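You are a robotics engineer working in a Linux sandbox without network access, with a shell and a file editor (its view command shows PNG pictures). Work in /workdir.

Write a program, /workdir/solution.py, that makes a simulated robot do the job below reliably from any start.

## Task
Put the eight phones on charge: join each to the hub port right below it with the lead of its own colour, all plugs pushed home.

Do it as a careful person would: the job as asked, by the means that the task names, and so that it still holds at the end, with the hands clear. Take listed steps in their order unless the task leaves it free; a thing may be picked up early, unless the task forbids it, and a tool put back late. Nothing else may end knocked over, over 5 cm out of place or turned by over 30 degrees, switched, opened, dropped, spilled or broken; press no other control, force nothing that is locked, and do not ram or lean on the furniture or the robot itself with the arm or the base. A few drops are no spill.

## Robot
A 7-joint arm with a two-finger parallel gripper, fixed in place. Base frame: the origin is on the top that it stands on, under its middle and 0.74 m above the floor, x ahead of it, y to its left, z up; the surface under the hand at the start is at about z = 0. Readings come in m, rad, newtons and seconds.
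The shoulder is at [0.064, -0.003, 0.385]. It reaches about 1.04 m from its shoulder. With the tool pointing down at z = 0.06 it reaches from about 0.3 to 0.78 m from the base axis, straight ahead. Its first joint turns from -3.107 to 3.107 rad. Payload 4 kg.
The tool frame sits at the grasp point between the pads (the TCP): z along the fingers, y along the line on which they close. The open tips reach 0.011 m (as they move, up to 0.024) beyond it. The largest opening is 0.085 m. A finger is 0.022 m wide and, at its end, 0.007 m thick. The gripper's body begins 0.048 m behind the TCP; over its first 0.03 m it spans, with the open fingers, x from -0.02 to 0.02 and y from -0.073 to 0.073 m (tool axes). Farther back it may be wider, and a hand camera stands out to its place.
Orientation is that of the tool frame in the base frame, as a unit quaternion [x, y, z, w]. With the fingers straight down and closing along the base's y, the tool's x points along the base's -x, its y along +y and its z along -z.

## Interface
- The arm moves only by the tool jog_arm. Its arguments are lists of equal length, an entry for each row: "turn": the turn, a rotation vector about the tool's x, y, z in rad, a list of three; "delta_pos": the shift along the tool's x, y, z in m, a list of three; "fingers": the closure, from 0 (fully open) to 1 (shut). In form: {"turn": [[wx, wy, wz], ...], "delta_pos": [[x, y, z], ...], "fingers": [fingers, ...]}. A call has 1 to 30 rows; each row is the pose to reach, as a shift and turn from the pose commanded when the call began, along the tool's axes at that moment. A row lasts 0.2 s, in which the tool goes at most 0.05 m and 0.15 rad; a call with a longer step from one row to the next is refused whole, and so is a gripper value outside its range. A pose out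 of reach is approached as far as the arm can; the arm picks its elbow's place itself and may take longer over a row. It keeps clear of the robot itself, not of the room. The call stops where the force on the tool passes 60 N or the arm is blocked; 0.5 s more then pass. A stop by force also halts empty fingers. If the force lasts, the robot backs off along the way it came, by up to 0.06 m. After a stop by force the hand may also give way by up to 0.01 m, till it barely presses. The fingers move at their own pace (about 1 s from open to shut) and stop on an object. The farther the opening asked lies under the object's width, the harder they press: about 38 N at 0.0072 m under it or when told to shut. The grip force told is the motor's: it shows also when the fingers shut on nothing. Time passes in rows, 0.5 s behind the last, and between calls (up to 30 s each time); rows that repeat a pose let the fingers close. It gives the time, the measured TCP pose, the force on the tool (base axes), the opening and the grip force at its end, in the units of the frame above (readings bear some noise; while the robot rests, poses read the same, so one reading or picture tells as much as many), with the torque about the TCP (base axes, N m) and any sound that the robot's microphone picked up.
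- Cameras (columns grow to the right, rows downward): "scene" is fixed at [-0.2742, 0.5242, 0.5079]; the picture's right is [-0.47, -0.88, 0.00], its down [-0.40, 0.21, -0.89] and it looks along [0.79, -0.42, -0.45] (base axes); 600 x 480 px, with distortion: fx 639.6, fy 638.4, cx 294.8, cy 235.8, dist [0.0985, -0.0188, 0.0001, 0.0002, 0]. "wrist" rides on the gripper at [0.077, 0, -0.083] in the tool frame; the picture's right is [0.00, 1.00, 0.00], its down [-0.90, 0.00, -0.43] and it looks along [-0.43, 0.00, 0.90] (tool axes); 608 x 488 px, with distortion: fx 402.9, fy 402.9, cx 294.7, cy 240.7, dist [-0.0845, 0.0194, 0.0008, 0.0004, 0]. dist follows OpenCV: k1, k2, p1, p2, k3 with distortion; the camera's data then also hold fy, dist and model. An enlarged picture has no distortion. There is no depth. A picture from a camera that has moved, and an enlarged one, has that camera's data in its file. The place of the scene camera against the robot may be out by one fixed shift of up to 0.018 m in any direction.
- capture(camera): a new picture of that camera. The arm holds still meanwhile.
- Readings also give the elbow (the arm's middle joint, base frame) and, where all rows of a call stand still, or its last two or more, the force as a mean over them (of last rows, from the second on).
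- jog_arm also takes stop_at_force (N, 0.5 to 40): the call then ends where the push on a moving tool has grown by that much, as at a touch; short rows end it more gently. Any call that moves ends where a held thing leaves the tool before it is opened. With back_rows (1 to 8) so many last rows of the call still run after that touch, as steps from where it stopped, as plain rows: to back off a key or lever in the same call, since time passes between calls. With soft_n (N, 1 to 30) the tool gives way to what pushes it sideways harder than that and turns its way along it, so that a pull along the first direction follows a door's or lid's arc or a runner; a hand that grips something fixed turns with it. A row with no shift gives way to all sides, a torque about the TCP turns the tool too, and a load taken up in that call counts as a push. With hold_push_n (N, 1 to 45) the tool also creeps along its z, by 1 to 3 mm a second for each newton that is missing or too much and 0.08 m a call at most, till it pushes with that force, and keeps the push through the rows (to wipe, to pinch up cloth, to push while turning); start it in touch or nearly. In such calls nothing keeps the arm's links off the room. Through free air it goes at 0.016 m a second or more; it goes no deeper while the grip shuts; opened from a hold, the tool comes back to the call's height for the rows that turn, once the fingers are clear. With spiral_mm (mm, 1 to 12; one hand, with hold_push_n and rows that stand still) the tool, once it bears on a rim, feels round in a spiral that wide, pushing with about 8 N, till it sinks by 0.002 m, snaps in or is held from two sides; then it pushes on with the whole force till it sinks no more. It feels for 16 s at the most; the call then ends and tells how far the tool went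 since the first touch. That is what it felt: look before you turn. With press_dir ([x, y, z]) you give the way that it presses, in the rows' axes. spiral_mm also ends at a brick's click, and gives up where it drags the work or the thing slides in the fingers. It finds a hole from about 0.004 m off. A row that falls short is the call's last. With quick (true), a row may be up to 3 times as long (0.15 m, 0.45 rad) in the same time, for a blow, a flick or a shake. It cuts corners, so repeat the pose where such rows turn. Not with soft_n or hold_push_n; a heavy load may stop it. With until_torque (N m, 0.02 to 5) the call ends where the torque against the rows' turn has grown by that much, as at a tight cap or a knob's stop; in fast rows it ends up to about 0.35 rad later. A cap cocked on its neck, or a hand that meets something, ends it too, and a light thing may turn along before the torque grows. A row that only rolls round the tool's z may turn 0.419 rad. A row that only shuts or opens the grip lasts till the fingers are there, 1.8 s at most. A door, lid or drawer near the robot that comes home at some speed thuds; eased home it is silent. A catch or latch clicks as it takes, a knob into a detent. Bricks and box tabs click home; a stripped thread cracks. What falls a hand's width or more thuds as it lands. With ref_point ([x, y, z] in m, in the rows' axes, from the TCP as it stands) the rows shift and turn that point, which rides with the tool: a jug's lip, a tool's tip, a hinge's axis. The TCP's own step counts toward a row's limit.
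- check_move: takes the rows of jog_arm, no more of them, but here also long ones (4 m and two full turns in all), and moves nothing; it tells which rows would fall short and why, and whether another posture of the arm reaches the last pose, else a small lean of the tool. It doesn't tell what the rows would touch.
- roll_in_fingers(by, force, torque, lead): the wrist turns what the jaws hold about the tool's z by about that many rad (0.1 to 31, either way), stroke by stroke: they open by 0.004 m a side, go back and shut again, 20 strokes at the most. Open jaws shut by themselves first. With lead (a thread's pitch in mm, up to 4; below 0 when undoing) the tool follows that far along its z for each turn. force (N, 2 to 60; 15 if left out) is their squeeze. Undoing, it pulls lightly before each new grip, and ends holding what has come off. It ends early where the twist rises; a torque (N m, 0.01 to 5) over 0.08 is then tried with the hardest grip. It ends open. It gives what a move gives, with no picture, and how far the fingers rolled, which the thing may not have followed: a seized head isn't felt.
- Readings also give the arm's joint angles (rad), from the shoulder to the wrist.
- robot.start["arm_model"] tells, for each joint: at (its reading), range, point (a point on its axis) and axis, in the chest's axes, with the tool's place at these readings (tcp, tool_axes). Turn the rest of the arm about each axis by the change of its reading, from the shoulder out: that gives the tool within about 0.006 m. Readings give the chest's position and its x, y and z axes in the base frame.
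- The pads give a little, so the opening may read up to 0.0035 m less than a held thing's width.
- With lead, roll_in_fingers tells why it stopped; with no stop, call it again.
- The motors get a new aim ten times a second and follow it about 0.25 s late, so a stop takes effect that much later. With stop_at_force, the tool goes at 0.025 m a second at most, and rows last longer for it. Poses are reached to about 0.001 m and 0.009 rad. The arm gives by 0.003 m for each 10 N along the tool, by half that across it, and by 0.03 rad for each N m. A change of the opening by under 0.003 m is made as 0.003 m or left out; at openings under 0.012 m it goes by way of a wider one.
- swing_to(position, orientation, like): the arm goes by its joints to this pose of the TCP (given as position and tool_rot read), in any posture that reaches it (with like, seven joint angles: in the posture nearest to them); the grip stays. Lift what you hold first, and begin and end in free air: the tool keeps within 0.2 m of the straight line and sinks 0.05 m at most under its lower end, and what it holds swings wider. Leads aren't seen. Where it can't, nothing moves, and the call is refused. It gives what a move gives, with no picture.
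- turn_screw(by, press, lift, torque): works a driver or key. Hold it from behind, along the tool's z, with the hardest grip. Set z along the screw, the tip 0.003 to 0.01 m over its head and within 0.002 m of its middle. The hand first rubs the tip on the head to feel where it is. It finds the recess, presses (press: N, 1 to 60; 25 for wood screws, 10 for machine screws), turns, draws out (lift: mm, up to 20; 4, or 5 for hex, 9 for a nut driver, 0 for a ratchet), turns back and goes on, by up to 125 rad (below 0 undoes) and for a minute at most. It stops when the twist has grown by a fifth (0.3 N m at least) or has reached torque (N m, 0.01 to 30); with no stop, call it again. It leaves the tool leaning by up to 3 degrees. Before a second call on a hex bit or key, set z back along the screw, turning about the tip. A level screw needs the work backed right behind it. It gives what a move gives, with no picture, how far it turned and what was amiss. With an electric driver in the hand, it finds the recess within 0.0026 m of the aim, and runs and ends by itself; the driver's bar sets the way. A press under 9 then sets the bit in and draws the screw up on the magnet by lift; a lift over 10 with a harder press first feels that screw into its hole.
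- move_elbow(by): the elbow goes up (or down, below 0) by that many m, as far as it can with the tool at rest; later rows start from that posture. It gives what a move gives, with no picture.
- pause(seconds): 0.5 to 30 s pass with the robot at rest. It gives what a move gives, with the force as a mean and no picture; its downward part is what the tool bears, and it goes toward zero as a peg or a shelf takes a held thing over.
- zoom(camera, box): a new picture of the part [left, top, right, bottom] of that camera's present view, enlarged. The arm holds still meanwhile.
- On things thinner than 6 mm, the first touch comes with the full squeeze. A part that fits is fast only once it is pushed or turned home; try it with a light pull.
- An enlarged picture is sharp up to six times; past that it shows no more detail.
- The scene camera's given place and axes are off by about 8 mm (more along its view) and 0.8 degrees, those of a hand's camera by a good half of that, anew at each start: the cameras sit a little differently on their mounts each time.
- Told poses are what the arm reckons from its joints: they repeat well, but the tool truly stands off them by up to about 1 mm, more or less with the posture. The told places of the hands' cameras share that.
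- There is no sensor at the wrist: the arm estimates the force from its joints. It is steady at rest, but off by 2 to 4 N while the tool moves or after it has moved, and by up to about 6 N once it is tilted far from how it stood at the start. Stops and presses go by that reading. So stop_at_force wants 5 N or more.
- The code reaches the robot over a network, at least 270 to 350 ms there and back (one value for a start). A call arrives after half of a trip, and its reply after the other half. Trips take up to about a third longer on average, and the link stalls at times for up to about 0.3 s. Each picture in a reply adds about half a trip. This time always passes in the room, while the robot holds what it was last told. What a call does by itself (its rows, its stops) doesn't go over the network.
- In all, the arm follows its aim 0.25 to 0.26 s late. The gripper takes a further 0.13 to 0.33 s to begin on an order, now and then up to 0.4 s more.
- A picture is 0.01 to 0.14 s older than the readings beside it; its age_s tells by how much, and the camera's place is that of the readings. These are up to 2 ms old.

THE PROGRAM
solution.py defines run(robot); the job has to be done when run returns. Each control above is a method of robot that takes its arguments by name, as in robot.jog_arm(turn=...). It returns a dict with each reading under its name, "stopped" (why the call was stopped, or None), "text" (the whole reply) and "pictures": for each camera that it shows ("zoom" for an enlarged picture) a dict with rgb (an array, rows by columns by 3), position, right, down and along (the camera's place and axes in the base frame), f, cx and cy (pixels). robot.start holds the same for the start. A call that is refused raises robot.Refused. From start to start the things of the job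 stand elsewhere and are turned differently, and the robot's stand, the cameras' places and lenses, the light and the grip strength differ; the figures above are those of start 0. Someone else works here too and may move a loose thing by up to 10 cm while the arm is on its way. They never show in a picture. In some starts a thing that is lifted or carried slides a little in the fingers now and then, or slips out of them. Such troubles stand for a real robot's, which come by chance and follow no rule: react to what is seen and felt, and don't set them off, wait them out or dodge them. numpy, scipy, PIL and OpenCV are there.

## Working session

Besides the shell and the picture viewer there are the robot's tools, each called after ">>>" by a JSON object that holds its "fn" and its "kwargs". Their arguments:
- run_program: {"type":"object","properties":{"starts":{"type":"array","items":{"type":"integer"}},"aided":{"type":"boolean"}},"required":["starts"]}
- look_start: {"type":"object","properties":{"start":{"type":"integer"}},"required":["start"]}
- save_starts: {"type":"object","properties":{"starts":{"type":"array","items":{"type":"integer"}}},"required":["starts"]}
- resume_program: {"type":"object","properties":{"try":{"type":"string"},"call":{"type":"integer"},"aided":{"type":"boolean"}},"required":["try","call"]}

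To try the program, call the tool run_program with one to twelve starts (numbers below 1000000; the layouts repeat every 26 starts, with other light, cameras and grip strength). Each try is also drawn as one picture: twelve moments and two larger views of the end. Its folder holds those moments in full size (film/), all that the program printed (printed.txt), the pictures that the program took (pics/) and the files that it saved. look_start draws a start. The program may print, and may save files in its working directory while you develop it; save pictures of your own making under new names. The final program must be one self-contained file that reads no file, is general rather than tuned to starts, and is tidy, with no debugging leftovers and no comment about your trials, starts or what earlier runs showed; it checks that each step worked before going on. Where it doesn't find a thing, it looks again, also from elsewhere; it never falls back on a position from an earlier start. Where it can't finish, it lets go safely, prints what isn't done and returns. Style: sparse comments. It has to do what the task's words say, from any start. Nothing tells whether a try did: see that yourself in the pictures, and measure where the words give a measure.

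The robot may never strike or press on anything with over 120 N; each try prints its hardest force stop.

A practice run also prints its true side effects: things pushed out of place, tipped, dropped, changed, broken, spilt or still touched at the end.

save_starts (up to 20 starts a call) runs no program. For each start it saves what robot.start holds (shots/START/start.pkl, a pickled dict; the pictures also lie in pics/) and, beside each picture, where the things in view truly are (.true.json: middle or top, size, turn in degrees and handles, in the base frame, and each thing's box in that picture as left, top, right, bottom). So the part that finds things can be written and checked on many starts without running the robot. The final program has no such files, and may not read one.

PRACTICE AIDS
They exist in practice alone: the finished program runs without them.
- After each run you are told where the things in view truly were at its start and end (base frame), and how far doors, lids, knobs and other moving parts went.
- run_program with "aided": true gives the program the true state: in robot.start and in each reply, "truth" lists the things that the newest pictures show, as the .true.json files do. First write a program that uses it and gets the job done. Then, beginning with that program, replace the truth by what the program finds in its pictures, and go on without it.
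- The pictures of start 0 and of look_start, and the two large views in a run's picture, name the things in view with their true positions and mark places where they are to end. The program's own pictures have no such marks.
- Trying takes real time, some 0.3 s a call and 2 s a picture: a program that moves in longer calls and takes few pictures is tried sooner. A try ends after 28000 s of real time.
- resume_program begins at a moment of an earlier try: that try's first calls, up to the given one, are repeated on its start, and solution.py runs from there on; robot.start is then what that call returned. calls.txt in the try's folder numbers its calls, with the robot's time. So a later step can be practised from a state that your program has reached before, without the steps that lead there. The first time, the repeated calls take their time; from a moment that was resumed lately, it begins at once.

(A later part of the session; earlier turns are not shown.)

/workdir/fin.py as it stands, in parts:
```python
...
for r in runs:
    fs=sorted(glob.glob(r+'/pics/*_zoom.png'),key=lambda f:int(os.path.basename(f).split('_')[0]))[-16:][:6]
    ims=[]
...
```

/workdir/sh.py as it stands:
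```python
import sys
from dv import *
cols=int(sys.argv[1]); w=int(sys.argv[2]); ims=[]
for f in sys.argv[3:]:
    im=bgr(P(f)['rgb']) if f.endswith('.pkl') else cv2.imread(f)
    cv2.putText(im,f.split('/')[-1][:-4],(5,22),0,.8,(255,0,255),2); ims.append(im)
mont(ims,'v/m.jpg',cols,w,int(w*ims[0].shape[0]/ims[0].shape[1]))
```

View /workdir/v/m1.jpg

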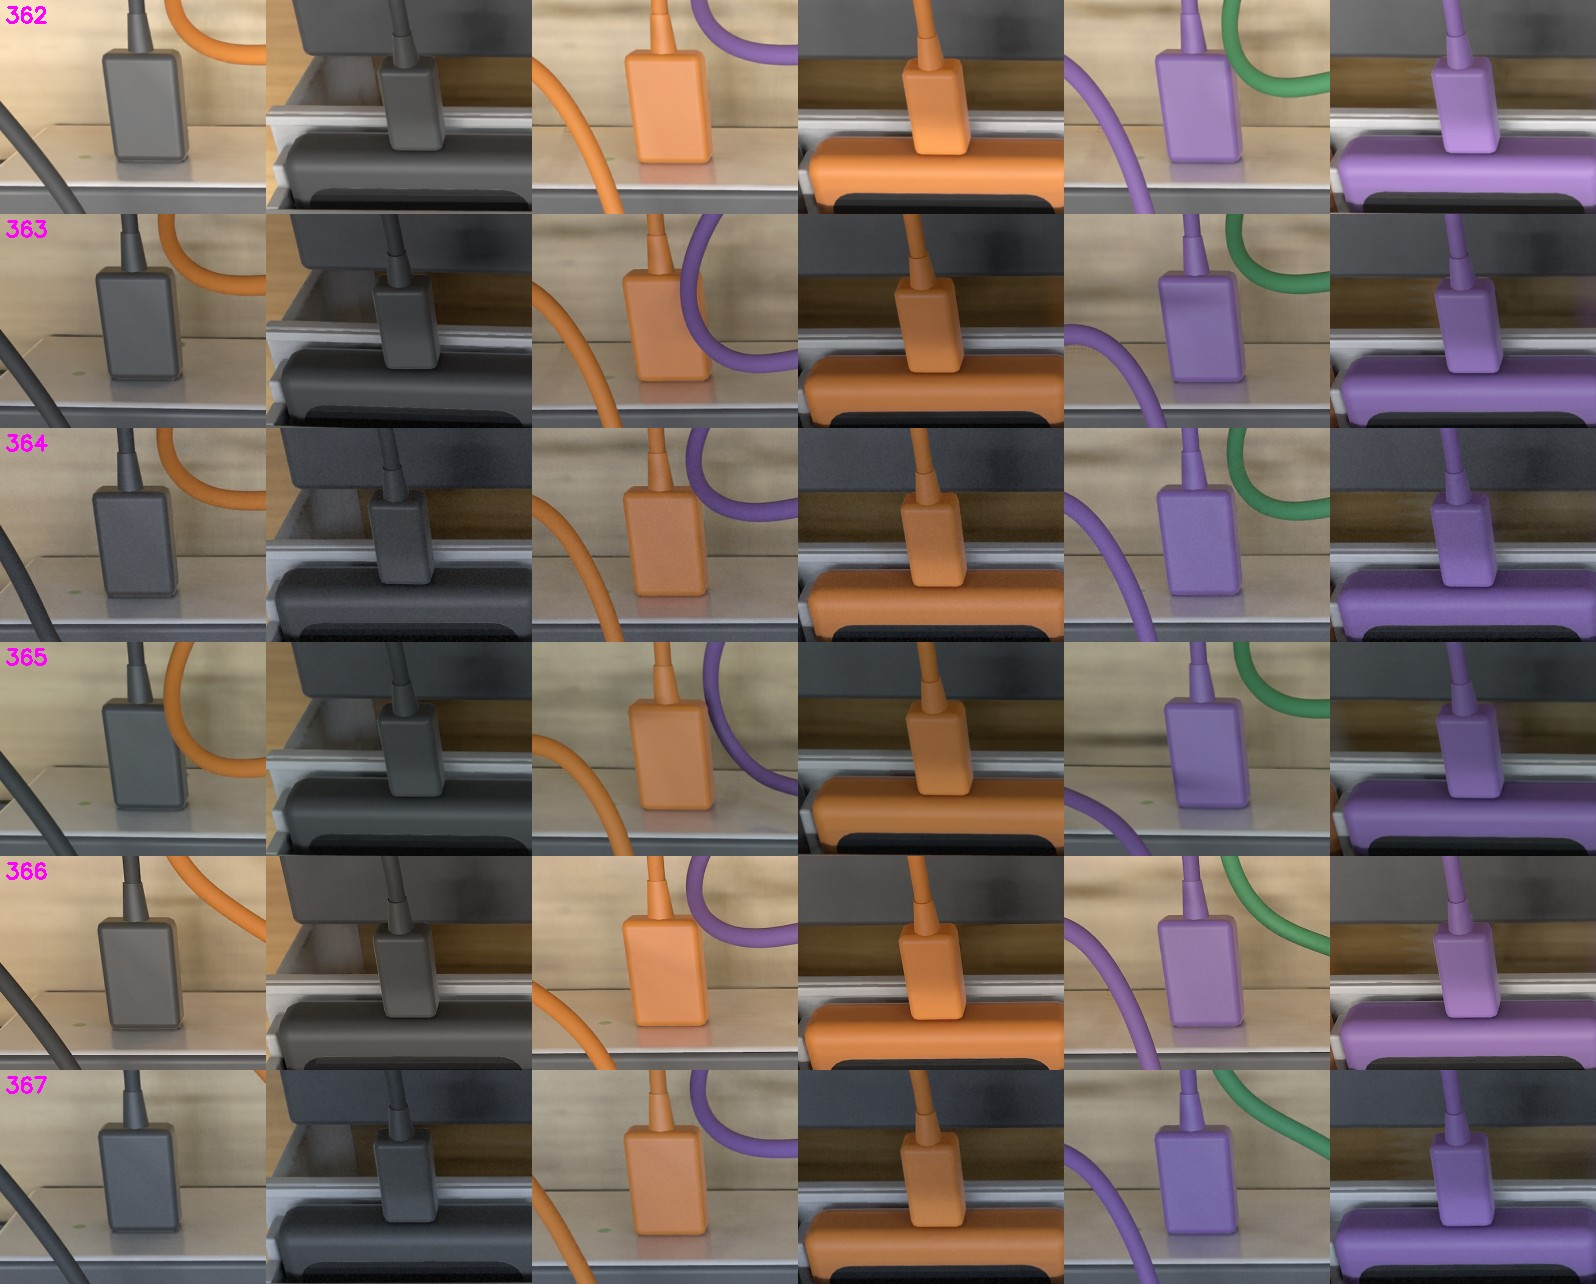

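View /workdir/v/m2.jpg

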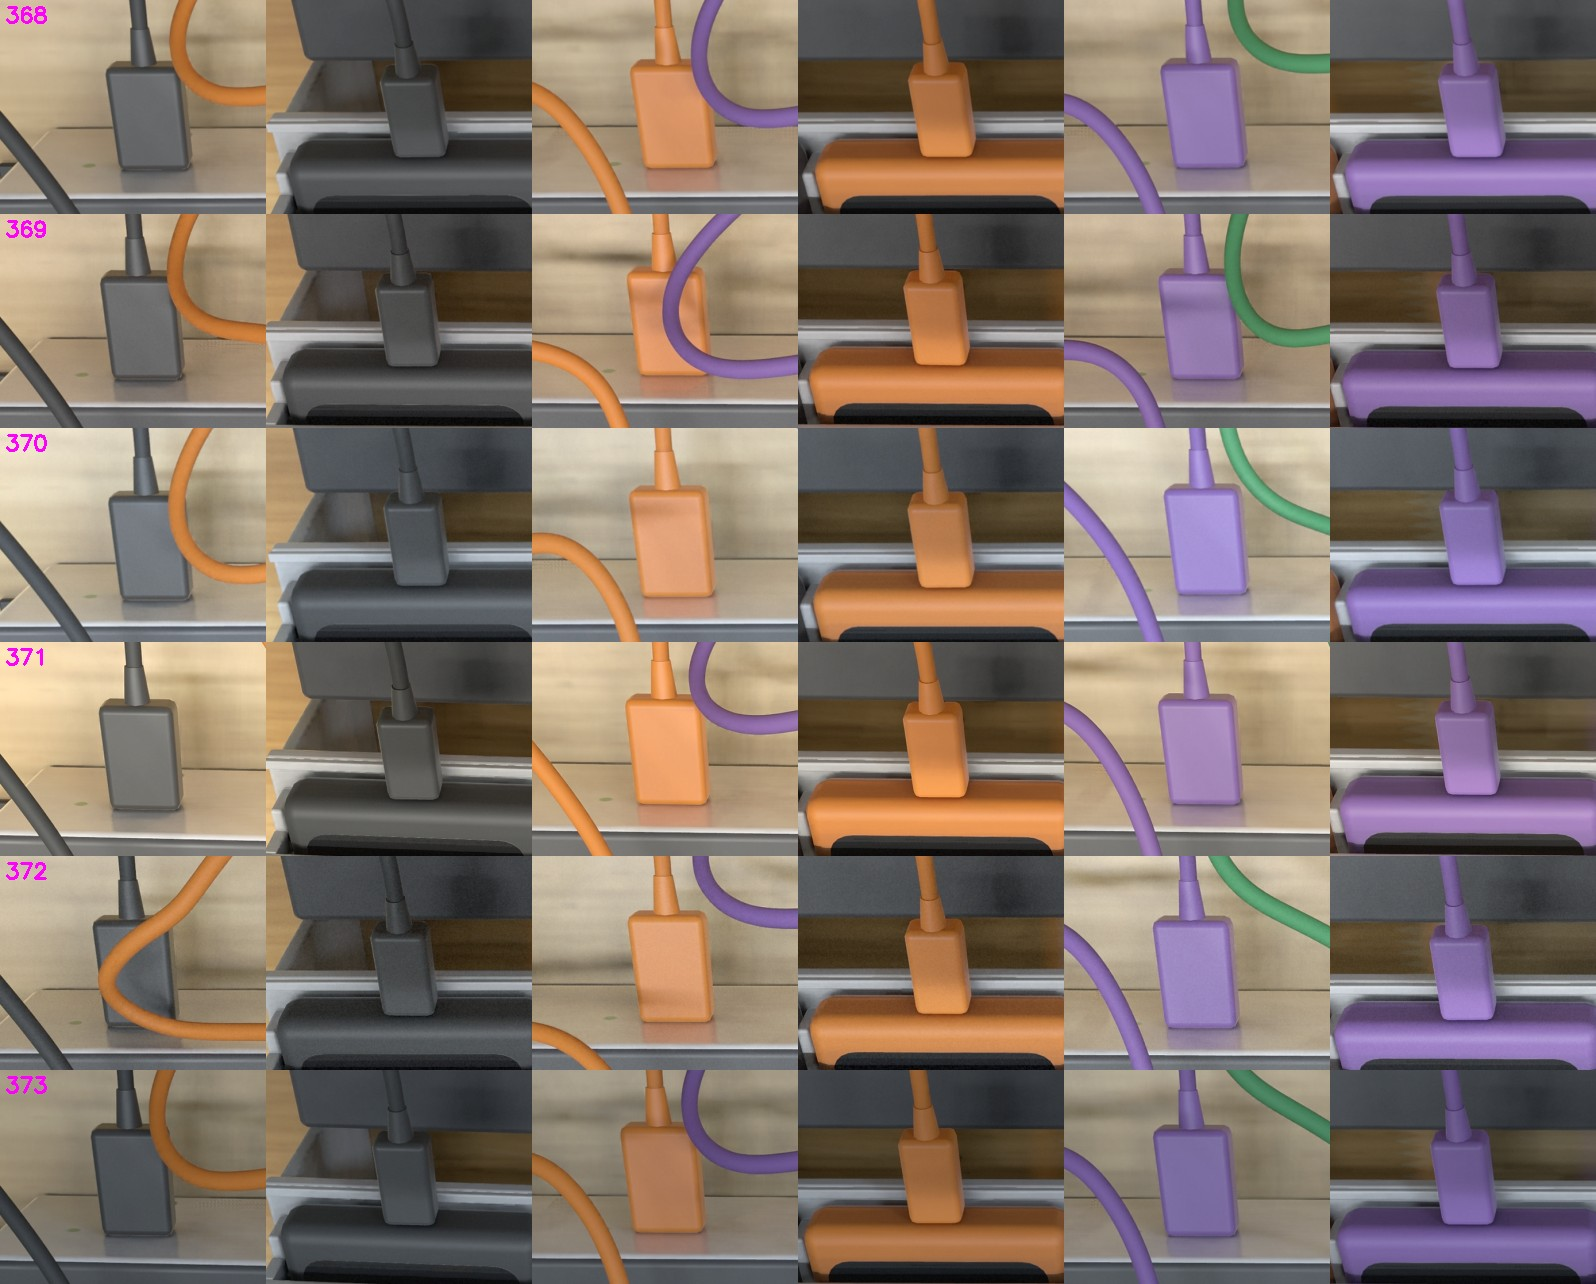

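>>> {"fn": "run_program", "kwargs": {"starts": [374,375,376,377,378,379,380,381,382,383,384,385]}}

```text
start 374: the program ran to its end; ended at 1158 s after 716 calls; force stops 0; side effects: none; picture: runs/055_start374/film.png
truly, at the start (base frame, m): red charging lead middle [0.287, -0.142, 0.002]; wide red plug middle [0.323, -0.079, 0.004], turned -43.0 degrees; small red plug middle [0.347, -0.103, 0.004], turned -43.0 degrees; yellow charging lead middle [0.5, -0.226, 0.002]; wide yellow plug middle [0.536, -0.163, 0.004], turned -43.0 degrees; small yellow plug middle [0.56, -0.187, 0.004], turned -43.0 degrees; blue charging lead middle [0.314, -0.051, 0.002]; wide blue plug middle [0.368, -0.007, 0.004], turned -59.0 degrees; small blue plug middle [0.385, -0.037, 0.004], turned -60.0 degrees; white charging lead middle [0.363, -0.134, 0.002]; wide white plug middle [0.414, -0.082, 0.004], turned -58.0 degrees; small white plug middle [0.431, -0.111, 0.004], turned -58.0 degrees; green charging lead middle [0.491, -0.367, 0.002]; wide green plug middle [0.523, -0.302, 0.004], turned -40.0 degrees; small green plug middle [0.548, -0.325, 0.004], turned -40.0 degrees; purple charging lead middle [0.599, -0.408, 0.002]
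truly, at the end (base frame, m): red charging lead middle [0.386, 0.002, 0.046]; wide red plug middle [0.381, 0.032, 0.032], turned -45.0 degrees; small red plug middle [0.419, 0.069, 0.079], turned -45.0 degrees; yellow charging lead middle [0.431, -0.044, 0.043]; wide yellow plug middle [0.428, -0.015, 0.032], turned -45.0 degrees; small yellow plug middle [0.465, 0.023, 0.079], turned -45.0 degrees; blue charging lead middle [0.462, -0.097, 0.051]; wide blue plug middle [0.475, -0.062, 0.032], turned -45.0 degrees; small blue plug middle [0.512, -0.024, 0.079], turned -45.0 degrees; white charging lead middle [0.525, -0.137, 0.045]; wide white plug middle [0.521, -0.108, 0.032], turned -45.0 degrees; small white plug middle [0.559, -0.07, 0.079], turned -45.0 degrees; green charging lead middle [0.571, -0.184, 0.044]; wide green plug middle [0.568, -0.155, 0.032], turned -45.0 degrees; small green plug middle [0.605, -0.117, 0.079], turned -45.0 degrees; purple charging lead middle [0.615, -0.233, 0.046]
All phones are on charge.

start 375: the program ran to its end; ended at 1128 s after 691 calls; force stops 0; side effects: none; picture: runs/055_start375/film.png
truly, at the start (base frame, m): red charging lead middle [0.341, 0.151, 0.002]; wide red plug middle [0.339, 0.223, 0.004], turned -11.0 degrees; small red plug middle [0.372, 0.215, 0.004], turned -11.0 degrees; yellow charging lead middle [0.574, 0.169, 0.002]; wide yellow plug middle [0.546, 0.236, 0.004], turned 9.0 degrees; small yellow plug middle [0.58, 0.24, 0.004], turned 9.0 degrees; blue charging lead middle [0.278, 0.168, 0.002]; wide blue plug middle [0.26, 0.238, 0.004], turned 2.0 degrees; small blue plug middle [0.294, 0.238, 0.004], turned 2.0 degrees; white charging lead middle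 [0.412, 0.213, 0.002]; wide white plug middle [0.39, 0.282, 0.004], turned 4.0 degrees; small white plug middle [0.424, 0.284, 0.004], turned 4.0 degrees; green charging lead middle [0.682, 0.144, 0.002]; wide green plug middle [0.686, 0.216, 0.004], turned -16.0 degrees; small green plug middle [0.718, 0.206, 0.004], turned -16.0 degrees; purple charging lead middle [0.746, 0.226, 0.002]
truly, at the end (base frame, m): red charging lead middle [0.319, 0.32, 0.047]; wide red plug middle [0.297, 0.342, 0.032], turned 0.0 degrees; small red plug middle [0.297, 0.395, 0.079], turned 0.0 degrees; yellow charging lead middle [0.386, 0.323, 0.045]; wide yellow plug middle [0.363, 0.342, 0.032], turned 0.0 degrees; small yellow plug middle [0.363, 0.395, 0.079], turned 0.0 degrees; blue charging lead middle [0.452, 0.32, 0.047]; wide blue plug middle [0.429, 0.342, 0.032], turned 0.0 degrees; small blue plug middle [0.429, 0.395, 0.079], turned 0.0 degrees; white charging lead middle [0.52, 0.319, 0.045]; wide white plug middle [0.495, 0.342, 0.032], turned 0.0 degrees; small white plug middle [0.495, 0.395, 0.079], turned 0.0 degrees; green charging lead middle [0.583, 0.322, 0.044]; wide green plug middle [0.561, 0.342, 0.032], turned 0.0 degrees; small green plug middle [0.56, 0.395, 0.079], turned 0.0 degrees; purple charging lead middle [0.65, 0.329, 0.047]
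All phones are on charge.

start 376: the program ran to its end; ended at 2174 s after 1283 calls; force stops 0; side effects: none; picture: runs/055_start376/film.png
truly, at the start (base frame, m): red charging lead middle [0.36, 0.151, 0.002]; wide red plug middle [0.341, 0.22, 0.004], turned 2.0 degrees; small red plug middle [0.375, 0.22, 0.004], turned 2.0 degrees; yellow charging lead middle [0.551, 0.177, 0.002]; wide yellow plug middle [0.546, 0.25, 0.004], turned -10.0 degrees; small yellow plug middle [0.579, 0.243, 0.004], turned -10.0 degrees; blue charging lead middle [0.263, 0.136, 0.002]; wide blue plug middle [0.268, 0.208, 0.004], turned -18.0 degrees; small blue plug middle [0.3, 0.196, 0.004], turned -18.0 degrees; white charging lead middle [0.404, 0.234, 0.002]; wide white plug middle [0.361, 0.293, 0.004], turned 23.0 degrees; small white plug middle [0.393, 0.305, 0.004], turned 23.0 degrees; green charging lead middle [0.696, 0.237, 0.002]; wide green plug middle [0.682, 0.308, 0.004], turned -2.0 degrees; small green plug middle [0.716, 0.305, 0.004], turned -2.0 degrees; purple charging lead middle [0.758, 0.216, 0.002]
truly, at the end (base frame, m): red charging lead middle [0.32, 0.32, 0.047]; wide red plug middle [0.297, 0.342, 0.032], turned 0.0 degrees; small red plug middle [0.297, 0.395, 0.079], turned 0.0 degrees; yellow charging lead middle [0.387, 0.324, 0.045]; wide yellow plug middle [0.363, 0.342, 0.032], turned 0.0 degrees; small yellow plug middle [0.363, 0.395, 0.079], turned 0.0 degrees; blue charging lead middle [0.451, 0.313, 0.048]; wide blue plug middle [0.429, 0.342, 0.032], turned 0.0 degrees; small blue plug middle [0.429, 0.395, 0.079], turned 0.0 degrees; white charging lead middle [0.495, 0.252, 0.013]; wide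 white plug middle [0.495, 0.342, 0.032], turned 0.0 degrees; small white plug middle [0.57, 0.256, 0.006], turned -125.0 degrees; green charging lead middle [0.582, 0.315, 0.044]; wide green plug middle [0.561, 0.342, 0.032], turned 0.0 degrees; small green plug middle [0.561, 0.395, 0.079], turned 0.0 degrees; purple charging lead middle [0.647, 0.315, 0.041]
Setback at port 5: a finger has landed on something
Setback at port 4: the plug does not show clearly
Setback at port 4: the plug does not show clearly
Setback at port 4: the plug is not square in the fingers
Setback at port 4: the plug does not show clearly
Setback at port 4: the plug does not show clearly
Setback at port 4: the plug is not square in the fingers
Setback at port 4: the plug does not show clearly
Setback at port 4: the plug does not show clearly
Setback at port 4: the plug is not square in the fingers
Setback at port 4: the plug does not show clearly
Setback at port 4: the plug does not show clearly
Setback at port 4: the plug is not square in the fingers
Setback at port 4: the plug does not show clearly
Setback at port 4: the plug does not show clearly
Setback at port 4: the plug is not square in the fingers
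Setback at port 4: the plug does not show clearly
Setback at port 4: the plug does not show clearly
Setback at port 4: the plug is not square in the fingers
Setback at port 5: the hand did not get there
Setback at port 5: the hand did not get there
Setback at port 5: the hand did not get there
Setback at port 5: a finger has landed on something
Not on charge: the phones at ports [4].

start 377: the program ran to its end; ended at 1182 s after 710 calls; force stops 0; side effects: none; picture: runs/055_start377/film.png
truly, at the start (base frame, m): red charging lead middle [0.267, 0.153, 0.002]; wide red plug middle [0.287, 0.222, 0.004], turned -30.0 degrees; small red plug middle [0.316, 0.204, 0.004], turned -30.0 degrees; yellow charging lead middle [0.528, 0.222, 0.002]; wide yellow plug middle [0.494, 0.286, 0.004], turned 15.0 degrees; small yellow plug middle [0.527, 0.293, 0.004], turned 14.0 degrees; blue charging lead middle [0.27, 0.235, 0.002]; wide blue plug middle [0.276, 0.298, 0.004], turned -1.0 degrees; small blue plug middle [0.31, 0.296, 0.004], turned -2.0 degrees; white charging lead middle [0.381, 0.18, 0.002]; wide white plug middle [0.363, 0.25, 0.004], turned 1.0 degrees; small white plug middle [0.397, 0.25, 0.004], turned 1.0 degrees; green charging lead middle [0.668, 0.146, 0.002]; wide green plug middle [0.638, 0.212, 0.004], turned 11.0 degrees; small green plug middle [0.672, 0.217, 0.004], turned 11.0 degrees; purple charging lead middle [0.725, 0.13, 0.002]
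truly, at the end (base frame, m): red charging lead middle [0.27, 0.321, 0.047]; wide red plug middle [0.247, 0.342, 0.032], turned 0.0 degrees; small red plug middle [0.247, 0.395, 0.079], turned 0.0 degrees; yellow charging lead middle [0.337, 0.326, 0.046]; wide yellow plug middle [0.313, 0.342, 0.032], turned 0.0 degrees; small yellow plug middle [0.313, 0.395, 0.079], turned 0.0 degrees; blue charging lead middle [0.367, 0.306, 0.057]; wide blue plug middle [0.379, 0.342, 0.032], turned 0.0 degrees; small blue plug middle [0.379, 0.395, 0.079], turned 0.0 degrees; white charging lead middle [0.467, 0.32, 0.046]; wide white plug middle [0.445, 0.342, 0.032], turned 0.0 degrees; small white plug middle [0.445, 0.395, 0.079], turned 0.0 degrees; green charging lead middle [0.534, 0.315, 0.047]; wide green plug middle [0.511, 0.342, 0.032], turned 0.0 degrees; small green plug middle [0.511, 0.395, 0.079], turned 0.0 degrees; purple charging lead middle [0.6, 0.326, 0.046]
All phones are on charge.

start 378: the program ran to its end; ended at 1129 s after 709 calls; force stops 0; side effects: none; picture: runs/055_start378/film.png
truly, at the start (base frame, m): red charging lead middle [0.292, 0.198, 0.002]; wide red plug middle [0.286, 0.27, 0.004], turned -9.0 degrees; small red plug middle [0.32, 0.263, 0.004], turned -9.0 degrees; yellow charging lead middle [0.511, 0.212, 0.002]; wide yellow plug middle [0.494, 0.282, 0.004], turned 0.0 degrees; small yellow plug middle [0.528, 0.281, 0.004], turned 0.0 degrees; blue charging lead middle [0.221, 0.131, 0.002]; wide blue plug middle [0.205, 0.202, 0.004], turned -1.0 degrees; small blue plug middle [0.239, 0.2, 0.004], turned -1.0 degrees; white charging lead middle [0.36, 0.194, 0.002]; wide white plug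 middle [0.358, 0.267, 0.004], turned -12.0 degrees; small white plug middle [0.391, 0.258, 0.004], turned -12.0 degrees; green charging lead middle [0.622, 0.167, 0.002]; wide green plug middle [0.64, 0.238, 0.004], turned -27.0 degrees; small green plug middle [0.669, 0.221, 0.004], turned -27.0 degrees; purple charging lead middle [0.708, 0.229, 0.002]
truly, at the end (base frame, m): red charging lead middle [0.271, 0.322, 0.047]; wide red plug middle [0.247, 0.342, 0.032], turned 0.0 degrees; small red plug middle [0.247, 0.395, 0.079], turned 0.0 degrees; yellow charging lead middle [0.337, 0.325, 0.046]; wide yellow plug middle [0.313, 0.342, 0.032], turned 0.0 degrees; small yellow plug middle [0.313, 0.395, 0.079], turned 0.0 degrees; blue charging lead middle [0.401, 0.314, 0.048]; wide blue plug middle [0.379, 0.342, 0.032], turned 0.0 degrees; small blue plug middle [0.379, 0.395, 0.079], turned 0.0 degrees; white charging lead middle [0.467, 0.319, 0.045]; wide white plug middle [0.445, 0.342, 0.032], turned 0.0 degrees; small white plug middle [0.445, 0.395, 0.079], turned 0.0 degrees; green charging lead middle [0.533, 0.319, 0.046]; wide green plug middle [0.511, 0.342, 0.032], turned 0.0 degrees; small green plug middle [0.511, 0.395, 0.079], turned 0.0 degrees; purple charging lead middle [0.603, 0.32, 0.04]
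Setback at port 2: stopped in row 7: the held thing left the tool; the commanded pose is now the measured one
Setback at port 8: a finger has landed on something
All phones are on charge.

start 379: the program ran to its end; ended at 1142 s after 710 calls; force stops 0; side effects: none; picture: runs/055_start379/film.png
truly, at the start (base frame, m): red charging lead middle [0.296, 0.166, 0.003]; wide red plug middle [0.292, 0.238, 0.005], turned -9.0 degrees; small red plug middle [0.32, 0.231, 0.004], turned -7.0 degrees; yellow charging lead middle [0.495, 0.239, 0.002]; wide yellow plug middle [0.499, 0.312, 0.004], turned -17.0 degrees; small yellow plug middle [0.531, 0.301, 0.004], turned -17.0 degrees; blue charging lead middle [0.212, 0.232, 0.002]; wide blue plug middle [0.205, 0.303, 0.004], turned -7.0 degrees; small blue plug middle [0.238, 0.298, 0.004], turned -7.0 degrees; white charging lead middle [0.295, 0.233, 0.002]; wide white plug middle [0.285, 0.304, 0.004], turned -7.0 degrees; small white plug middle [0.32, 0.302, 0.004], turned -8.0 degrees; green charging lead middle [0.645, 0.226, 0.002]; wide green plug middle [0.635, 0.298, 0.004], turned -5.0 degrees; small green plug middle [0.669, 0.293, 0.004], turned -5.0 degrees; purple charging lead middle [0.733, 0.122, 0.002]
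truly, at the end (base frame, m): red charging lead middle [0.272, 0.327, 0.045]; wide red plug middle [0.247, 0.342, 0.032], turned 0.0 degrees; small red plug middle [0.248, 0.395, 0.079], turned 0.0 degrees; yellow charging lead middle [0.338, 0.316, 0.043]; wide yellow plug middle [0.313, 0.342, 0.032], turned 0.0 degrees; small yellow plug middle [0.313, 0.395, 0.079], turned 0.0 degrees; blue charging lead middle [0.403, 0.327, 0.047]; wide blue plug middle [0.379, 0.342, 0.032], turned 0.0 degrees; small blue plug middle [0.379, 0.395, 0.079], turned 0.0 degrees; white charging lead middle [0.468, 0.324, 0.043]; wide white plug middle [0.445, 0.342, 0.032], turned 0.0 degrees; small white plug middle [0.445, 0.395, 0.079], turned 0.0 degrees; green charging lead middle [0.534, 0.322, 0.044]; wide green plug middle [0.511, 0.342, 0.032], turned 0.0 degrees; small green plug middle [0.511, 0.395, 0.079], turned 0.0 degrees; purple charging lead middle [0.601, 0.326, 0.046]
All phones are on charge.

start 380: the program ran to its end; ended at 1175 s after 754 calls; force stops 0; side effects: none; picture: runs/055_start380/film.png
truly, at the start (base frame, m): red charging lead middle [0.349, 0.213, 0.002]; wide red plug middle [0.337, 0.284, 0.004], turned -4.0 degrees; small red plug middle [0.371, 0.281, 0.004], turned -4.0 degrees; yellow charging lead middle [0.575, 0.246, 0.006]; wide yellow plug middle [0.547, 0.312, 0.004], turned 8.0 degrees; small yellow plug middle [0.581, 0.316, 0.004], turned 8.0 degrees; blue charging lead middle [0.253, 0.154, 0.002]; wide blue plug middle [0.256, 0.226, 0.004], turned -16.0 degrees; small blue plug middle [0.288, 0.215, 0.004], turned -16.0 degrees; white charging lead middle [0.418, 0.195, 0.002]; wide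 white plug middle [0.405, 0.266, 0.004], turned -3.0 degrees; small white plug middle [0.438, 0.263, 0.004], turned -3.0 degrees; green charging lead middle [0.708, 0.241, 0.002]; wide green plug middle [0.689, 0.311, 0.004], turned 1.0 degrees; small green plug middle [0.723, 0.31, 0.004], turned 1.0 degrees; purple charging lead middle [0.786, 0.232, 0.002]
truly, at the end (base frame, m): red charging lead middle [0.32, 0.321, 0.047]; wide red plug middle [0.297, 0.342, 0.032], turned 0.0 degrees; small red plug middle [0.297, 0.395, 0.079], turned 0.0 degrees; yellow charging lead middle [0.384, 0.31, 0.052]; wide yellow plug middle [0.363, 0.342, 0.032], turned 0.0 degrees; small yellow plug middle [0.363, 0.395, 0.079], turned 0.0 degrees; blue charging lead middle [0.443, 0.308, 0.062]; wide blue plug middle [0.429, 0.342, 0.032], turned 0.0 degrees; small blue plug middle [0.429, 0.395, 0.079], turned 0.0 degrees; white charging lead middle [0.52, 0.318, 0.045]; wide white plug middle [0.495, 0.342, 0.032], turned 0.0 degrees; small white plug middle [0.495, 0.395, 0.079], turned 0.0 degrees; green charging lead middle [0.583, 0.322, 0.044]; wide green plug middle [0.561, 0.342, 0.032], turned 0.0 degrees; small green plug middle [0.561, 0.395, 0.079], turned 0.0 degrees; purple charging lead middle [0.65, 0.324, 0.045]
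Setback at port 7: stopped in row 9: the held thing left the tool; the commanded pose is now the measured one
All phones are on charge.

start 381: the program ran to its end; ended at 1087 s after 666 calls; force stops 0; side effects: none; picture: runs/055_start381/film.png
truly, at the start (base frame, m): red charging lead middle [0.342, 0.189, 0.002]; wide red plug middle [0.331, 0.261, 0.004], turned -4.0 degrees; small red plug middle [0.365, 0.257, 0.004], turned -4.0 degrees; yellow charging lead middle [0.575, 0.165, 0.002]; wide yellow plug middle [0.544, 0.231, 0.004], turned 12.0 degrees; small yellow plug middle [0.577, 0.237, 0.004], turned 12.0 degrees; blue charging lead middle [0.265, 0.242, 0.002]; wide blue plug middle [0.25, 0.313, 0.004], turned -2.0 degrees; small blue plug middle [0.284, 0.311, 0.004], turned -2.0 degrees; white charging lead middle [0.449, 0.143, 0.002]; wide white plug middle [0.422, 0.21, 0.004], turned 9.0 degrees; small white plug middle [0.455, 0.214, 0.004], turned 9.0 degrees; green charging lead middle [0.701, 0.135, 0.002]; wide green plug middle [0.675, 0.203, 0.004], turned 7.0 degrees; small green plug middle [0.709, 0.206, 0.004], turned 7.0 degrees; purple charging lead middle [0.745, 0.237, 0.002]
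truly, at the end (base frame, m): red charging lead middle [0.32, 0.321, 0.047]; wide red plug middle [0.297, 0.342, 0.032], turned 0.0 degrees; small red plug middle [0.297, 0.395, 0.079], turned 0.0 degrees; yellow charging lead middle [0.389, 0.324, 0.046]; wide yellow plug middle [0.363, 0.342, 0.032], turned 0.0 degrees; small yellow plug middle [0.363, 0.395, 0.079], turned 0.0 degrees; blue charging lead middle [0.454, 0.317, 0.047]; wide blue plug middle [0.429, 0.342, 0.032], turned 0.0 degrees; small blue plug middle [0.43, 0.395, 0.079], turned 0.0 degrees; white charging lead middle [0.518, 0.322, 0.045]; wide white plug middle [0.495, 0.342, 0.032], turned 0.0 degrees; small white plug middle [0.495, 0.395, 0.079], turned 0.0 degrees; green charging lead middle [0.584, 0.325, 0.045]; wide green plug middle [0.561, 0.342, 0.032], turned 0.0 degrees; small green plug middle [0.561, 0.395, 0.079], turned 0.0 degrees; purple charging lead middle [0.65, 0.324, 0.045]
All phones are on charge.

start 382: the program ran to its end; ended at 1319 s after 829 calls; force stops 0; side effects: none; picture: runs/055_start382/film.png
truly, at the start (base frame, m): red charging lead middle [0.273, -0.075, 0.002]; wide red plug middle [0.311, -0.013, 0.004], turned -45.0 degrees; small red plug middle [0.334, -0.039, 0.004], turned -45.0 degrees; yellow charging lead middle [0.467, -0.209, 0.002]; wide yellow plug middle [0.49, -0.141, 0.004], turned -33.0 degrees; small yellow plug middle [0.518, -0.16, 0.004], turned -33.0 degrees; blue charging lead middle [0.176, -0.046, 0.002]; wide blue plug middle [0.234, -0.002, 0.004], turned -66.0 degrees; small blue plug middle [0.246, -0.034, 0.004], turned -66.0 degrees; white charging lead middle [0.344, -0.068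, 0.002]; wide white plug middle [0.375, -0.002, 0.004], turned -41.0 degrees; small white plug middle [0.4, -0.025, 0.004], turned -41.0 degrees; green charging lead middle [0.492, -0.351, 0.003]; wide green plug middle [0.525, -0.285, 0.004], turned -39.0 degrees; small green plug middle [0.549, -0.308, 0.004], turned -39.0 degrees; purple charging lead middle [0.514, -0.431, 0.002]
truly, at the end (base frame, m): red charging lead middle [0.347, 0.036, 0.047]; wide red plug middle [0.346, 0.067, 0.032], turned -45.0 degrees; small red plug middle [0.384, 0.105, 0.079], turned -45.0 degrees; yellow charging lead middle [0.395, -0.009, 0.043]; wide yellow plug middle [0.393, 0.02, 0.032], turned -45.0 degrees; small yellow plug middle [0.43, 0.058, 0.079], turned -45.0 degrees; blue charging lead middle [0.442, -0.054, 0.048]; wide blue plug middle [0.439, -0.026, 0.032], turned -45.0 degrees; small blue plug middle [0.477, 0.011, 0.079], turned -45.0 degrees; white charging lead middle [0.497, -0.103, 0.05]; wide white plug middle [0.486, -0.073, 0.032], turned -45.0 degrees; small white plug middle [0.523, -0.035, 0.079], turned -45.0 degrees; green charging lead middle [0.535, -0.151, 0.046]; wide green plug middle [0.532, -0.12, 0.032], turned -45.0 degrees; small green plug middle [0.57, -0.082, 0.079], turned -45.0 degrees; purple charging lead middle [0.583, -0.195, 0.046]
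All phones are on charge.

start 383: the program ran to its end; ended at 1256 s after 773 calls; force stops 0; side effects: none; picture: runs/055_start383/film.png
truly, at the start (base frame, m): red charging lead middle [0.356, 0.154, 0.003]; wide red plug middle [0.324, 0.216, 0.004], turned 14.0 degrees; small red plug middle [0.351, 0.225, 0.004], turned 17.0 degrees; yellow charging lead middle [0.559, 0.232, 0.002]; wide yellow plug middle [0.544, 0.303, 0.004], turned -2.0 degrees; small yellow plug middle [0.578, 0.301, 0.004], turned -2.0 degrees; blue charging lead middle [0.355, 0.239, 0.004]; wide blue plug middle [0.31, 0.297, 0.004], turned 27.0 degrees; small blue plug middle [0.337, 0.305, 0.004], turned 28.0 degrees; white charging lead middle [0.401, 0.233, 0.005]; wide white plug middle [0.383, 0.298, 0.004], turned -2.0 degrees; small white plug middle [0.413, 0.306, 0.004], turned 4.0 degrees; green charging lead middle [0.688, 0.145, 0.002]; wide green plug middle [0.685, 0.218, 0.004], turned -11.0 degrees; small green plug middle [0.718, 0.21, 0.004], turned -11.0 degrees; purple charging lead middle [0.783, 0.184, 0.002]
truly, at the end (base frame, m): red charging lead middle [0.321, 0.325, 0.046]; wide red plug middle [0.297, 0.342, 0.032], turned 0.0 degrees; small red plug middle [0.297, 0.395, 0.079], turned 0.0 degrees; yellow charging lead middle [0.386, 0.323, 0.044]; wide yellow plug middle [0.363, 0.342, 0.032], turned 0.0 degrees; small yellow plug middle [0.363, 0.395, 0.079], turned 0.0 degrees; blue charging lead middle [0.452, 0.325, 0.044]; wide blue plug middle [0.429, 0.342, 0.032], turned 0.0 degrees; small blue plug middle [0.429, 0.395, 0.079], turned 0.0 degrees; white charging lead middle [0.518, 0.325, 0.043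]; wide white plug middle [0.495, 0.342, 0.032], turned 0.0 degrees; small white plug middle [0.495, 0.395, 0.079], turned 0.0 degrees; green charging lead middle [0.584, 0.324, 0.044]; wide green plug middle [0.561, 0.342, 0.032], turned 0.0 degrees; small green plug middle [0.56, 0.395, 0.079], turned 0.0 degrees; purple charging lead middle [0.65, 0.324, 0.045]
All phones are on charge.

start 384: the program ran to its end; ended at 1061 s after 667 calls; force stops 0; side effects: none; picture: runs/055_start384/film.png
truly, at the start (base frame, m): red charging lead middle [0.353, 0.195, 0.002]; wide red plug middle [0.338, 0.265, 0.004], turned -1.0 degrees; small red plug middle [0.372, 0.264, 0.004], turned -1.0 degrees; yellow charging lead middle [0.559, 0.211, 0.002]; wide yellow plug middle [0.543, 0.282, 0.004], turned -1.0 degrees; small yellow plug middle [0.577, 0.28, 0.004], turned -1.0 degrees; blue charging lead middle [0.295, 0.17, 0.002]; wide blue plug middle [0.257, 0.231, 0.004], turned 18.0 degrees; small blue plug middle [0.289, 0.241, 0.004], turned 18.0 degrees; white charging lead middle [0.418, 0.221, 0.002]; wide white plug middle [0.409, 0.293, 0.004], turned -7.0 degrees; small white plug middle [0.443, 0.287, 0.004], turned -7.0 degrees; green charging lead middle [0.705, 0.213, 0.002]; wide green plug middle [0.687, 0.283, 0.004], turned 1.0 degrees; small green plug middle [0.721, 0.282, 0.004], turned 1.0 degrees; purple charging lead middle [0.773, 0.178, 0.002]
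truly, at the end (base frame, m): red charging lead middle [0.319, 0.318, 0.047]; wide red plug middle [0.297, 0.342, 0.032], turned 0.0 degrees; small red plug middle [0.297, 0.395, 0.079], turned 0.0 degrees; yellow charging lead middle [0.386, 0.323, 0.044]; wide yellow plug middle [0.363, 0.342, 0.032], turned 0.0 degrees; small yellow plug middle [0.363, 0.395, 0.079], turned 0.0 degrees; blue charging lead middle [0.452, 0.32, 0.047]; wide blue plug middle [0.429, 0.342, 0.032], turned 0.0 degrees; small blue plug middle [0.429, 0.395, 0.079], turned 0.0 degrees; white charging lead middle [0.518, 0.322, 0.044]; wide white plug middle [0.495, 0.342, 0.032], turned 0.0 degrees; small white plug middle [0.495, 0.395, 0.079], turned 0.0 degrees; green charging lead middle [0.584, 0.325, 0.044]; wide green plug middle [0.561, 0.342, 0.032], turned 0.0 degrees; small green plug middle [0.561, 0.395, 0.079], turned 0.0 degrees; purple charging lead middle [0.649, 0.324, 0.044]
All phones are on charge.

start 385: the program ran to its end; ended at 1095 s after 671 calls; force stops 0; side effects: none; picture: runs/055_start385/film.png
truly, at the start (base frame, m): red charging lead middle [0.297, 0.166, 0.002]; wide red plug middle [0.287, 0.237, 0.004], turned -6.0 degrees; small red plug middle [0.321, 0.233, 0.004], turned -6.0 degrees; yellow charging lead middle [0.497, 0.212, 0.002]; wide yellow plug middle [0.495, 0.285, 0.004], turned -12.0 degrees; small yellow plug middle [0.528, 0.276, 0.004], turned -12.0 degrees; blue charging lead middle [0.224, 0.228, 0.002]; wide blue plug middle [0.206, 0.299, 0.004], turned 1.0 degrees; small blue plug middle [0.24, 0.298, 0.004], turned 1.0 degrees; white charging lead middle [0.367, 0.22, 0.002]; wide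 white plug middle [0.353, 0.291, 0.004], turned -2.0 degrees; small white plug middle [0.387, 0.289, 0.004], turned -2.0 degrees; green charging lead middle [0.646, 0.203, 0.002]; wide green plug middle [0.635, 0.275, 0.004], turned -5.0 degrees; small green plug middle [0.669, 0.271, 0.004], turned -5.0 degrees; purple charging lead middle [0.73, 0.247, 0.002]
truly, at the end (base frame, m): red charging lead middle [0.27, 0.321, 0.048]; wide red plug middle [0.247, 0.342, 0.032], turned 0.0 degrees; small red plug middle [0.248, 0.395, 0.079], turned 0.0 degrees; yellow charging lead middle [0.338, 0.316, 0.044]; wide yellow plug middle [0.313, 0.342, 0.032], turned 0.0 degrees; small yellow plug middle [0.313, 0.395, 0.079], turned 0.0 degrees; blue charging lead middle [0.403, 0.326, 0.047]; wide blue plug middle [0.379, 0.342, 0.032], turned 0.0 degrees; small blue plug middle [0.379, 0.395, 0.079], turned 0.0 degrees; white charging lead middle [0.469, 0.324, 0.045]; wide white plug middle [0.445, 0.342, 0.032], turned 0.0 degrees; small white plug middle [0.445, 0.395, 0.079], turned 0.0 degrees; green charging lead middle [0.533, 0.322, 0.043]; wide green plug middle [0.511, 0.342, 0.032], turned 0.0 degrees; small green plug middle [0.511, 0.395, 0.079], turned 0.0 degrees; purple charging lead middle [0.6, 0.324, 0.043]
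All phones are on charge.
```

View /workdir/runs/055_start376/film.png

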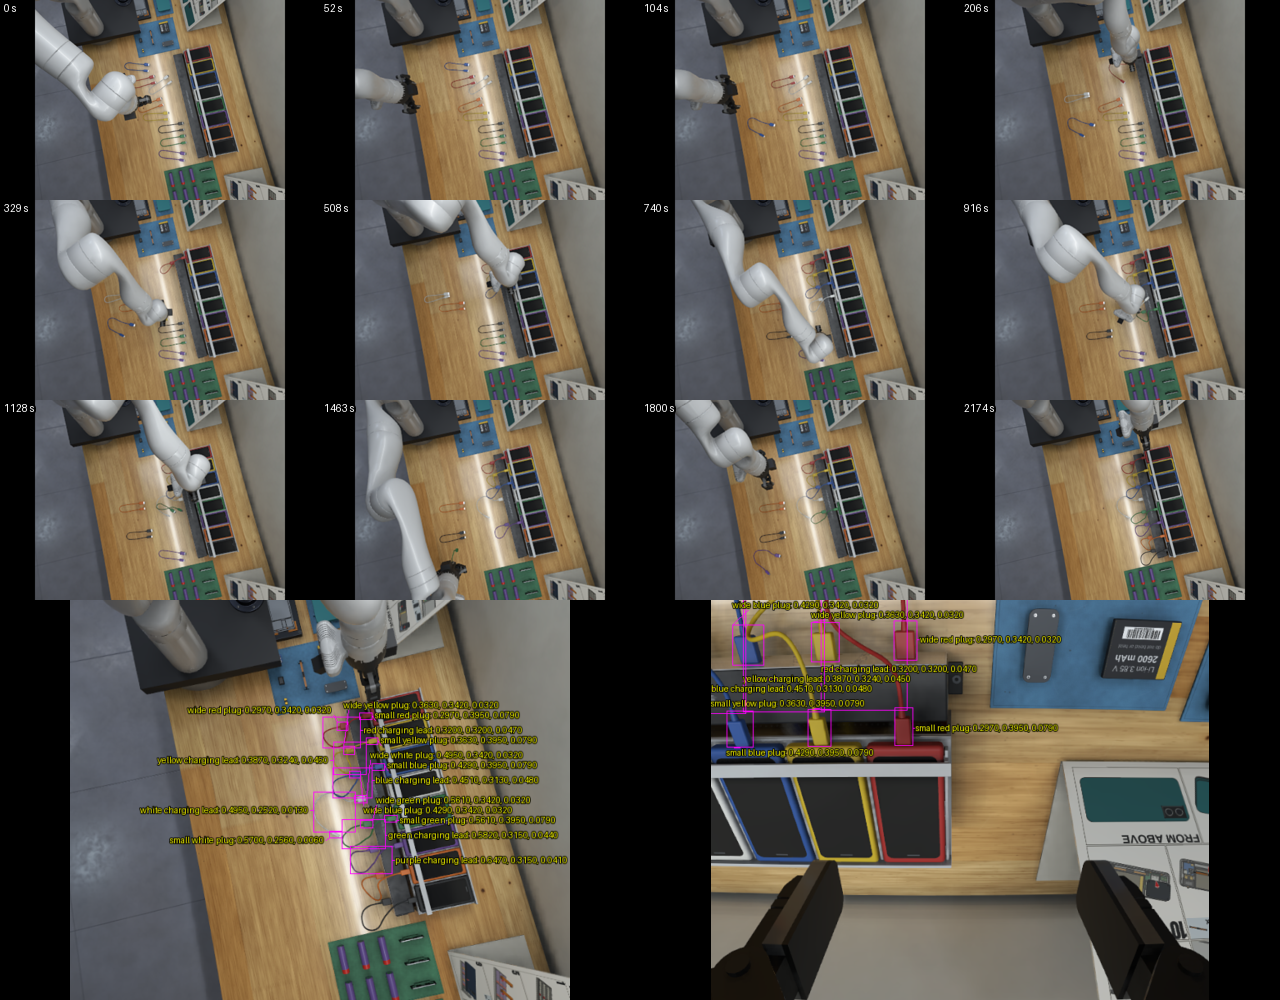

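```bash
cd /workdir; R=runs/055_start376; ls $R/pics | grep png | sort -n | awk '{printf "%s ", $1}' | sed 's/_wrist.png/w/g; s/_zoom.png/z/g' | cut -c1-3500; echo; head -3 $R/calls.txt; cat $R/pics/$(ls $R/pics | grep json | sort -n | sed -n 200p) | cut -c1-600; cat src/dev.py
```

```text
000_scene.png 000w 003w 005w 008w 011w 013w 016w 018w 021w 023w 026w 028w 031w 035w 037w 040w 042w 045w 049w 067w 069w 072w 074w 076w 080w 094w 096w 098w 101w 103w 105w 106z 109z 119z 132z 134w 137w 138z 140z 147z 161z 162z 167w 169w 171w 173w 175w 178w 190w 192w 194w 196w 199w 201w 202z 204z 213z 226z 228w 231w 232z 234z 240z 254z 255z 257z 258z 263w 265w 267w 269w 271w 273w 274z 276z 285z 299z 301w 303w 304z 307z 313z 327z 328z 330z 331z 335w 337w 339w 341w 344w 346w 357w 359w 362w 364w 366w 368w 369z 371z 380z 392z 394w 396w 397z 399z 406z 418z 419z 421z 422z 427w 429w 431w 433w 435w 438w 450w 452w 454w 456w 458w 460w 461z 463z 472z 484z 486w 489w 490z 492z 502z 504w 506w 507z 509z 516z 528z 529z 531z 532z 536w 538w 540w 542w 545w 547w 549w 551w 553w 555w 557w 559w 561w 563w 565w 567w 569w 571w 572z 574z 583z 595z 597w 599w 601w 603w 606w 616z 618w 620w 621z 623z 627z 629w 631w 632z 634z 639z 647z 649w 651w 652z 654z 658z 660w 662w 663z 665z 669z 678z 680z 681z 683z 685w 687w 688z 690z 694z 696w 698w 699z 701z 705z 714z 716w 718w 719z 721z 725z 727w 729w 730z 732z 736z 744z 746z 747z 749z 751w 753w 754z 756z 761z 763w 765w 766z 768z 772z 780z 782w 784w 785z 787z 791z 793w 795w 796z 798z 803z 811z 813z 814z 818w 820w 822w 824w 826w 828w 829z 831z 839z 852z 854w 856w 857z 859z 865z 877z 878z 880z 881z 885w 887w 890w 892w 894w 897w 908w 910w 912w 914w 916w 919w 933w 935w 937w 939w 941w 943w 944z 946z 954z 966z 969w 971w 972z 974z 981z 983w 985w 986z 988z 995z 1006z 1007z 1009z 1011w 1013w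 1014z 1016z 1024z 1026w 1028w 1029z 1031z 1041z 1053z 1055z 1057w 1059w 1060z 1062z 1069z 1082z 1083z 1085z 1089w 1091w 1093w 1095w 1097w 1100w 1113w 1115w 1118w 1120w 1122w 1124w 1125z 1127z 1135z 1147z 1149w 1151w 1152z 1154z 1160z 1174z 1175z 1177z 1178z 1182w 1184w 1186w 1188w 1190w 1192w 1193z 1195z 1203z 1215z 1217w 1219w 1220z 1222z 1228z 1242z 1243z 1245z 1246z 1250w 1252w 1254w 1256w 1258w 1260w 1261z 1263z 1271z 1298z 1300w 1302w 1303z 1305z 1311z 1324z 1325z 1327z 1328z 1330z 1331z 1333z 1334z 1336z 1337z 1339z 1340z 1342z 1344z 1345z 1347z 1348z 1350z 1351z 

1 13.7 s swing_to
2 14.1 s capture
3 18.3 s jog_arm
{"position": [0.4549, 0.2921, 0.2307], "right": [-1.0, 0.0018, -0.0003], "down": [0.0013, 0.8293, 0.5588], "along": [0.0013, 0.5588, -0.8293], "f": 1489.3, "cx": 594.2, "cy": 815.7, "age_s": 0.124}


import pickle, time, traceback
np.set_printoptions(precision=4, suppress=True, linewidth=200)
_LOG = []
def note(*a):
    if not _LOG: _LOG.append(open('log.txt', 'w'))
    print('[%d|%d]' % (Spy.calls, Spy.pics), *[('%.4f' % x if isinstance(x, (float, np.floating)) else x) for x in a], file=_LOG[0], flush=True)
class Spy:
    calls = 0; pics = 0; truth = None
    def __init__(s, robot): s._r = robot; s.start = robot.start; s.Refused = robot.Refused
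    def __getattr__(s, name):
        def call(**kw):
            o = getattr(s._r, name)(**kw); Spy.calls += 1
            if o.get('truth'): Spy.truth = o['truth']
            if o.get('stopped') or 'heard' in o['text']: note('  !', name, o.get('stopped'), [l for l in o['text'].split('\n') if 'heard' in l])
            return o
        return call
def keep(arm, view, tag=''):
    Spy.pics += 1
    p = dict(view.picture); p['png'] = cv2.imencode('.jpg', p.pop('rgb')[:, :, ::-1], [cv2.IMWRITE_JPEG_QUALITY, 97, cv2.IMWRITE_JPEG_SAMPLING_FACTOR, cv2.IMWRITE_JPEG_SAMPLING_FACTOR_444])[1]
    p.update(frame=(arm.frame.origin, arm.frame.yaw), mount=arm.mount_error, truth=Spy.truth, width=arm.width)
    pickle.dump(p, open('p%03d.pkl' % Spy.pics, 'wb')); return view
_look = Arm.look
Arm.look = lambda s, *a, **k: keep(s, _look(s, *a, **k))
_zoom = Arm.zoom
Arm.zoom = lambda s, *a, **k: keep(s, _zoom(s, *a, **k))
NAMES = 'red yellow blue white green purple orange black'.split()
def check(arm, k, plug, look=False):
    """error of a plug estimate against the truth, plug axes, mm"""
    if look and Spy.truth: arm.look()
    if plug is None or not Spy.truth or plug.kind is CORD: return ''
    ts = [t for t in Spy.truth if t['name'].startswith(plug.kind.name) and (k is None or NAMES[k] in t['name'])]
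    if not ts: return 'no truth'
    t = min(ts, key=lambda t: np.linalg.norm(arm.frame.into(t['centre']) - plug.centre))
    yaw = wrap(np.radians(t['yaw']) - arm.frame.yaw)
    if np.linalg.norm(arm.frame.into(t['centre']) - plug.centre) > 0.04: return 'no truth'
    e = (arm.frame.into(t['centre']) - plug.centre) @ turn_z(plug.yaw) - (0.00025 * Y if plug.kind is WIDE else -0.001 * Y)
    return 'TRUE%s dyaw %.0f tilt %s' % (np.round(e * 1000, 1), np.degrees(wrap(yaw - plug.yaw)), t['tilt'])
def picture(tm, leads, k=1.0):
    im = np.clip(tm.rgb, 0, 255).astype(np.uint8)[:, :, ::-1].copy()
    px = lambda p: np.round((tm.pixels(p) + .5) * k).astype(np.int32)
    for l in leads.values():
        for q, v in zip(px(l.cable), l.shown): cv2.circle(im, tuple(q), 1, (255, 255, 0) if v > .4 else (255, 0, 255), -1)
        for p in l.plugs.values():
            R = turn_z(p.yaw); w = p.kind.width / 2
            cv2.polylines(im, [px(p.centre + np.array([[-w, -.011, 0], [w, -.011, 0], [w, .011, 0], [0, .02, 0], [-w, .011, 0]]) @ R.T)], True, (255, 0, 255) if p.kind is WIDE else (255, 255, 0), 1)
    im = im[::-1].copy()
    for j, l in leads.items():
        for p in l.plugs.values():
            q = px(p.centre); cv2.putText(im, '%s%.0f' % ('RYBWGPOK'[j], p.score * 100), (q[0] - 14, im.shape[0] - q[1] - int(22 * k)), 0, .4, (0, 0, 0), 1)
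    cv2.imwrite('map%03d.jpg' % Spy.pics, im); return 'map%03d' % Spy.pics
```

```bash
cd /workdir && cat > pz.sh <<'EOF'
#!/bin/bash
# pz.sh RUN FROM TO [cols] : montage of program pictures
fs=$(ls runs/$1/pics/*.png | awk -F/ -v a=$2 -v b=$3 '{split($NF,x,"_"); if (x[1]+0>=a && x[1]+0<=b) print x[1]+0, $0}' | sort -n | cut -d' ' -f2)
python3 sh.py ${4:-5} $((1600/${4:-5})) $fs
EOF
chmod +x pz.sh; ./pz.sh 055_start376 484 606 6
```

```text
(no output)
```

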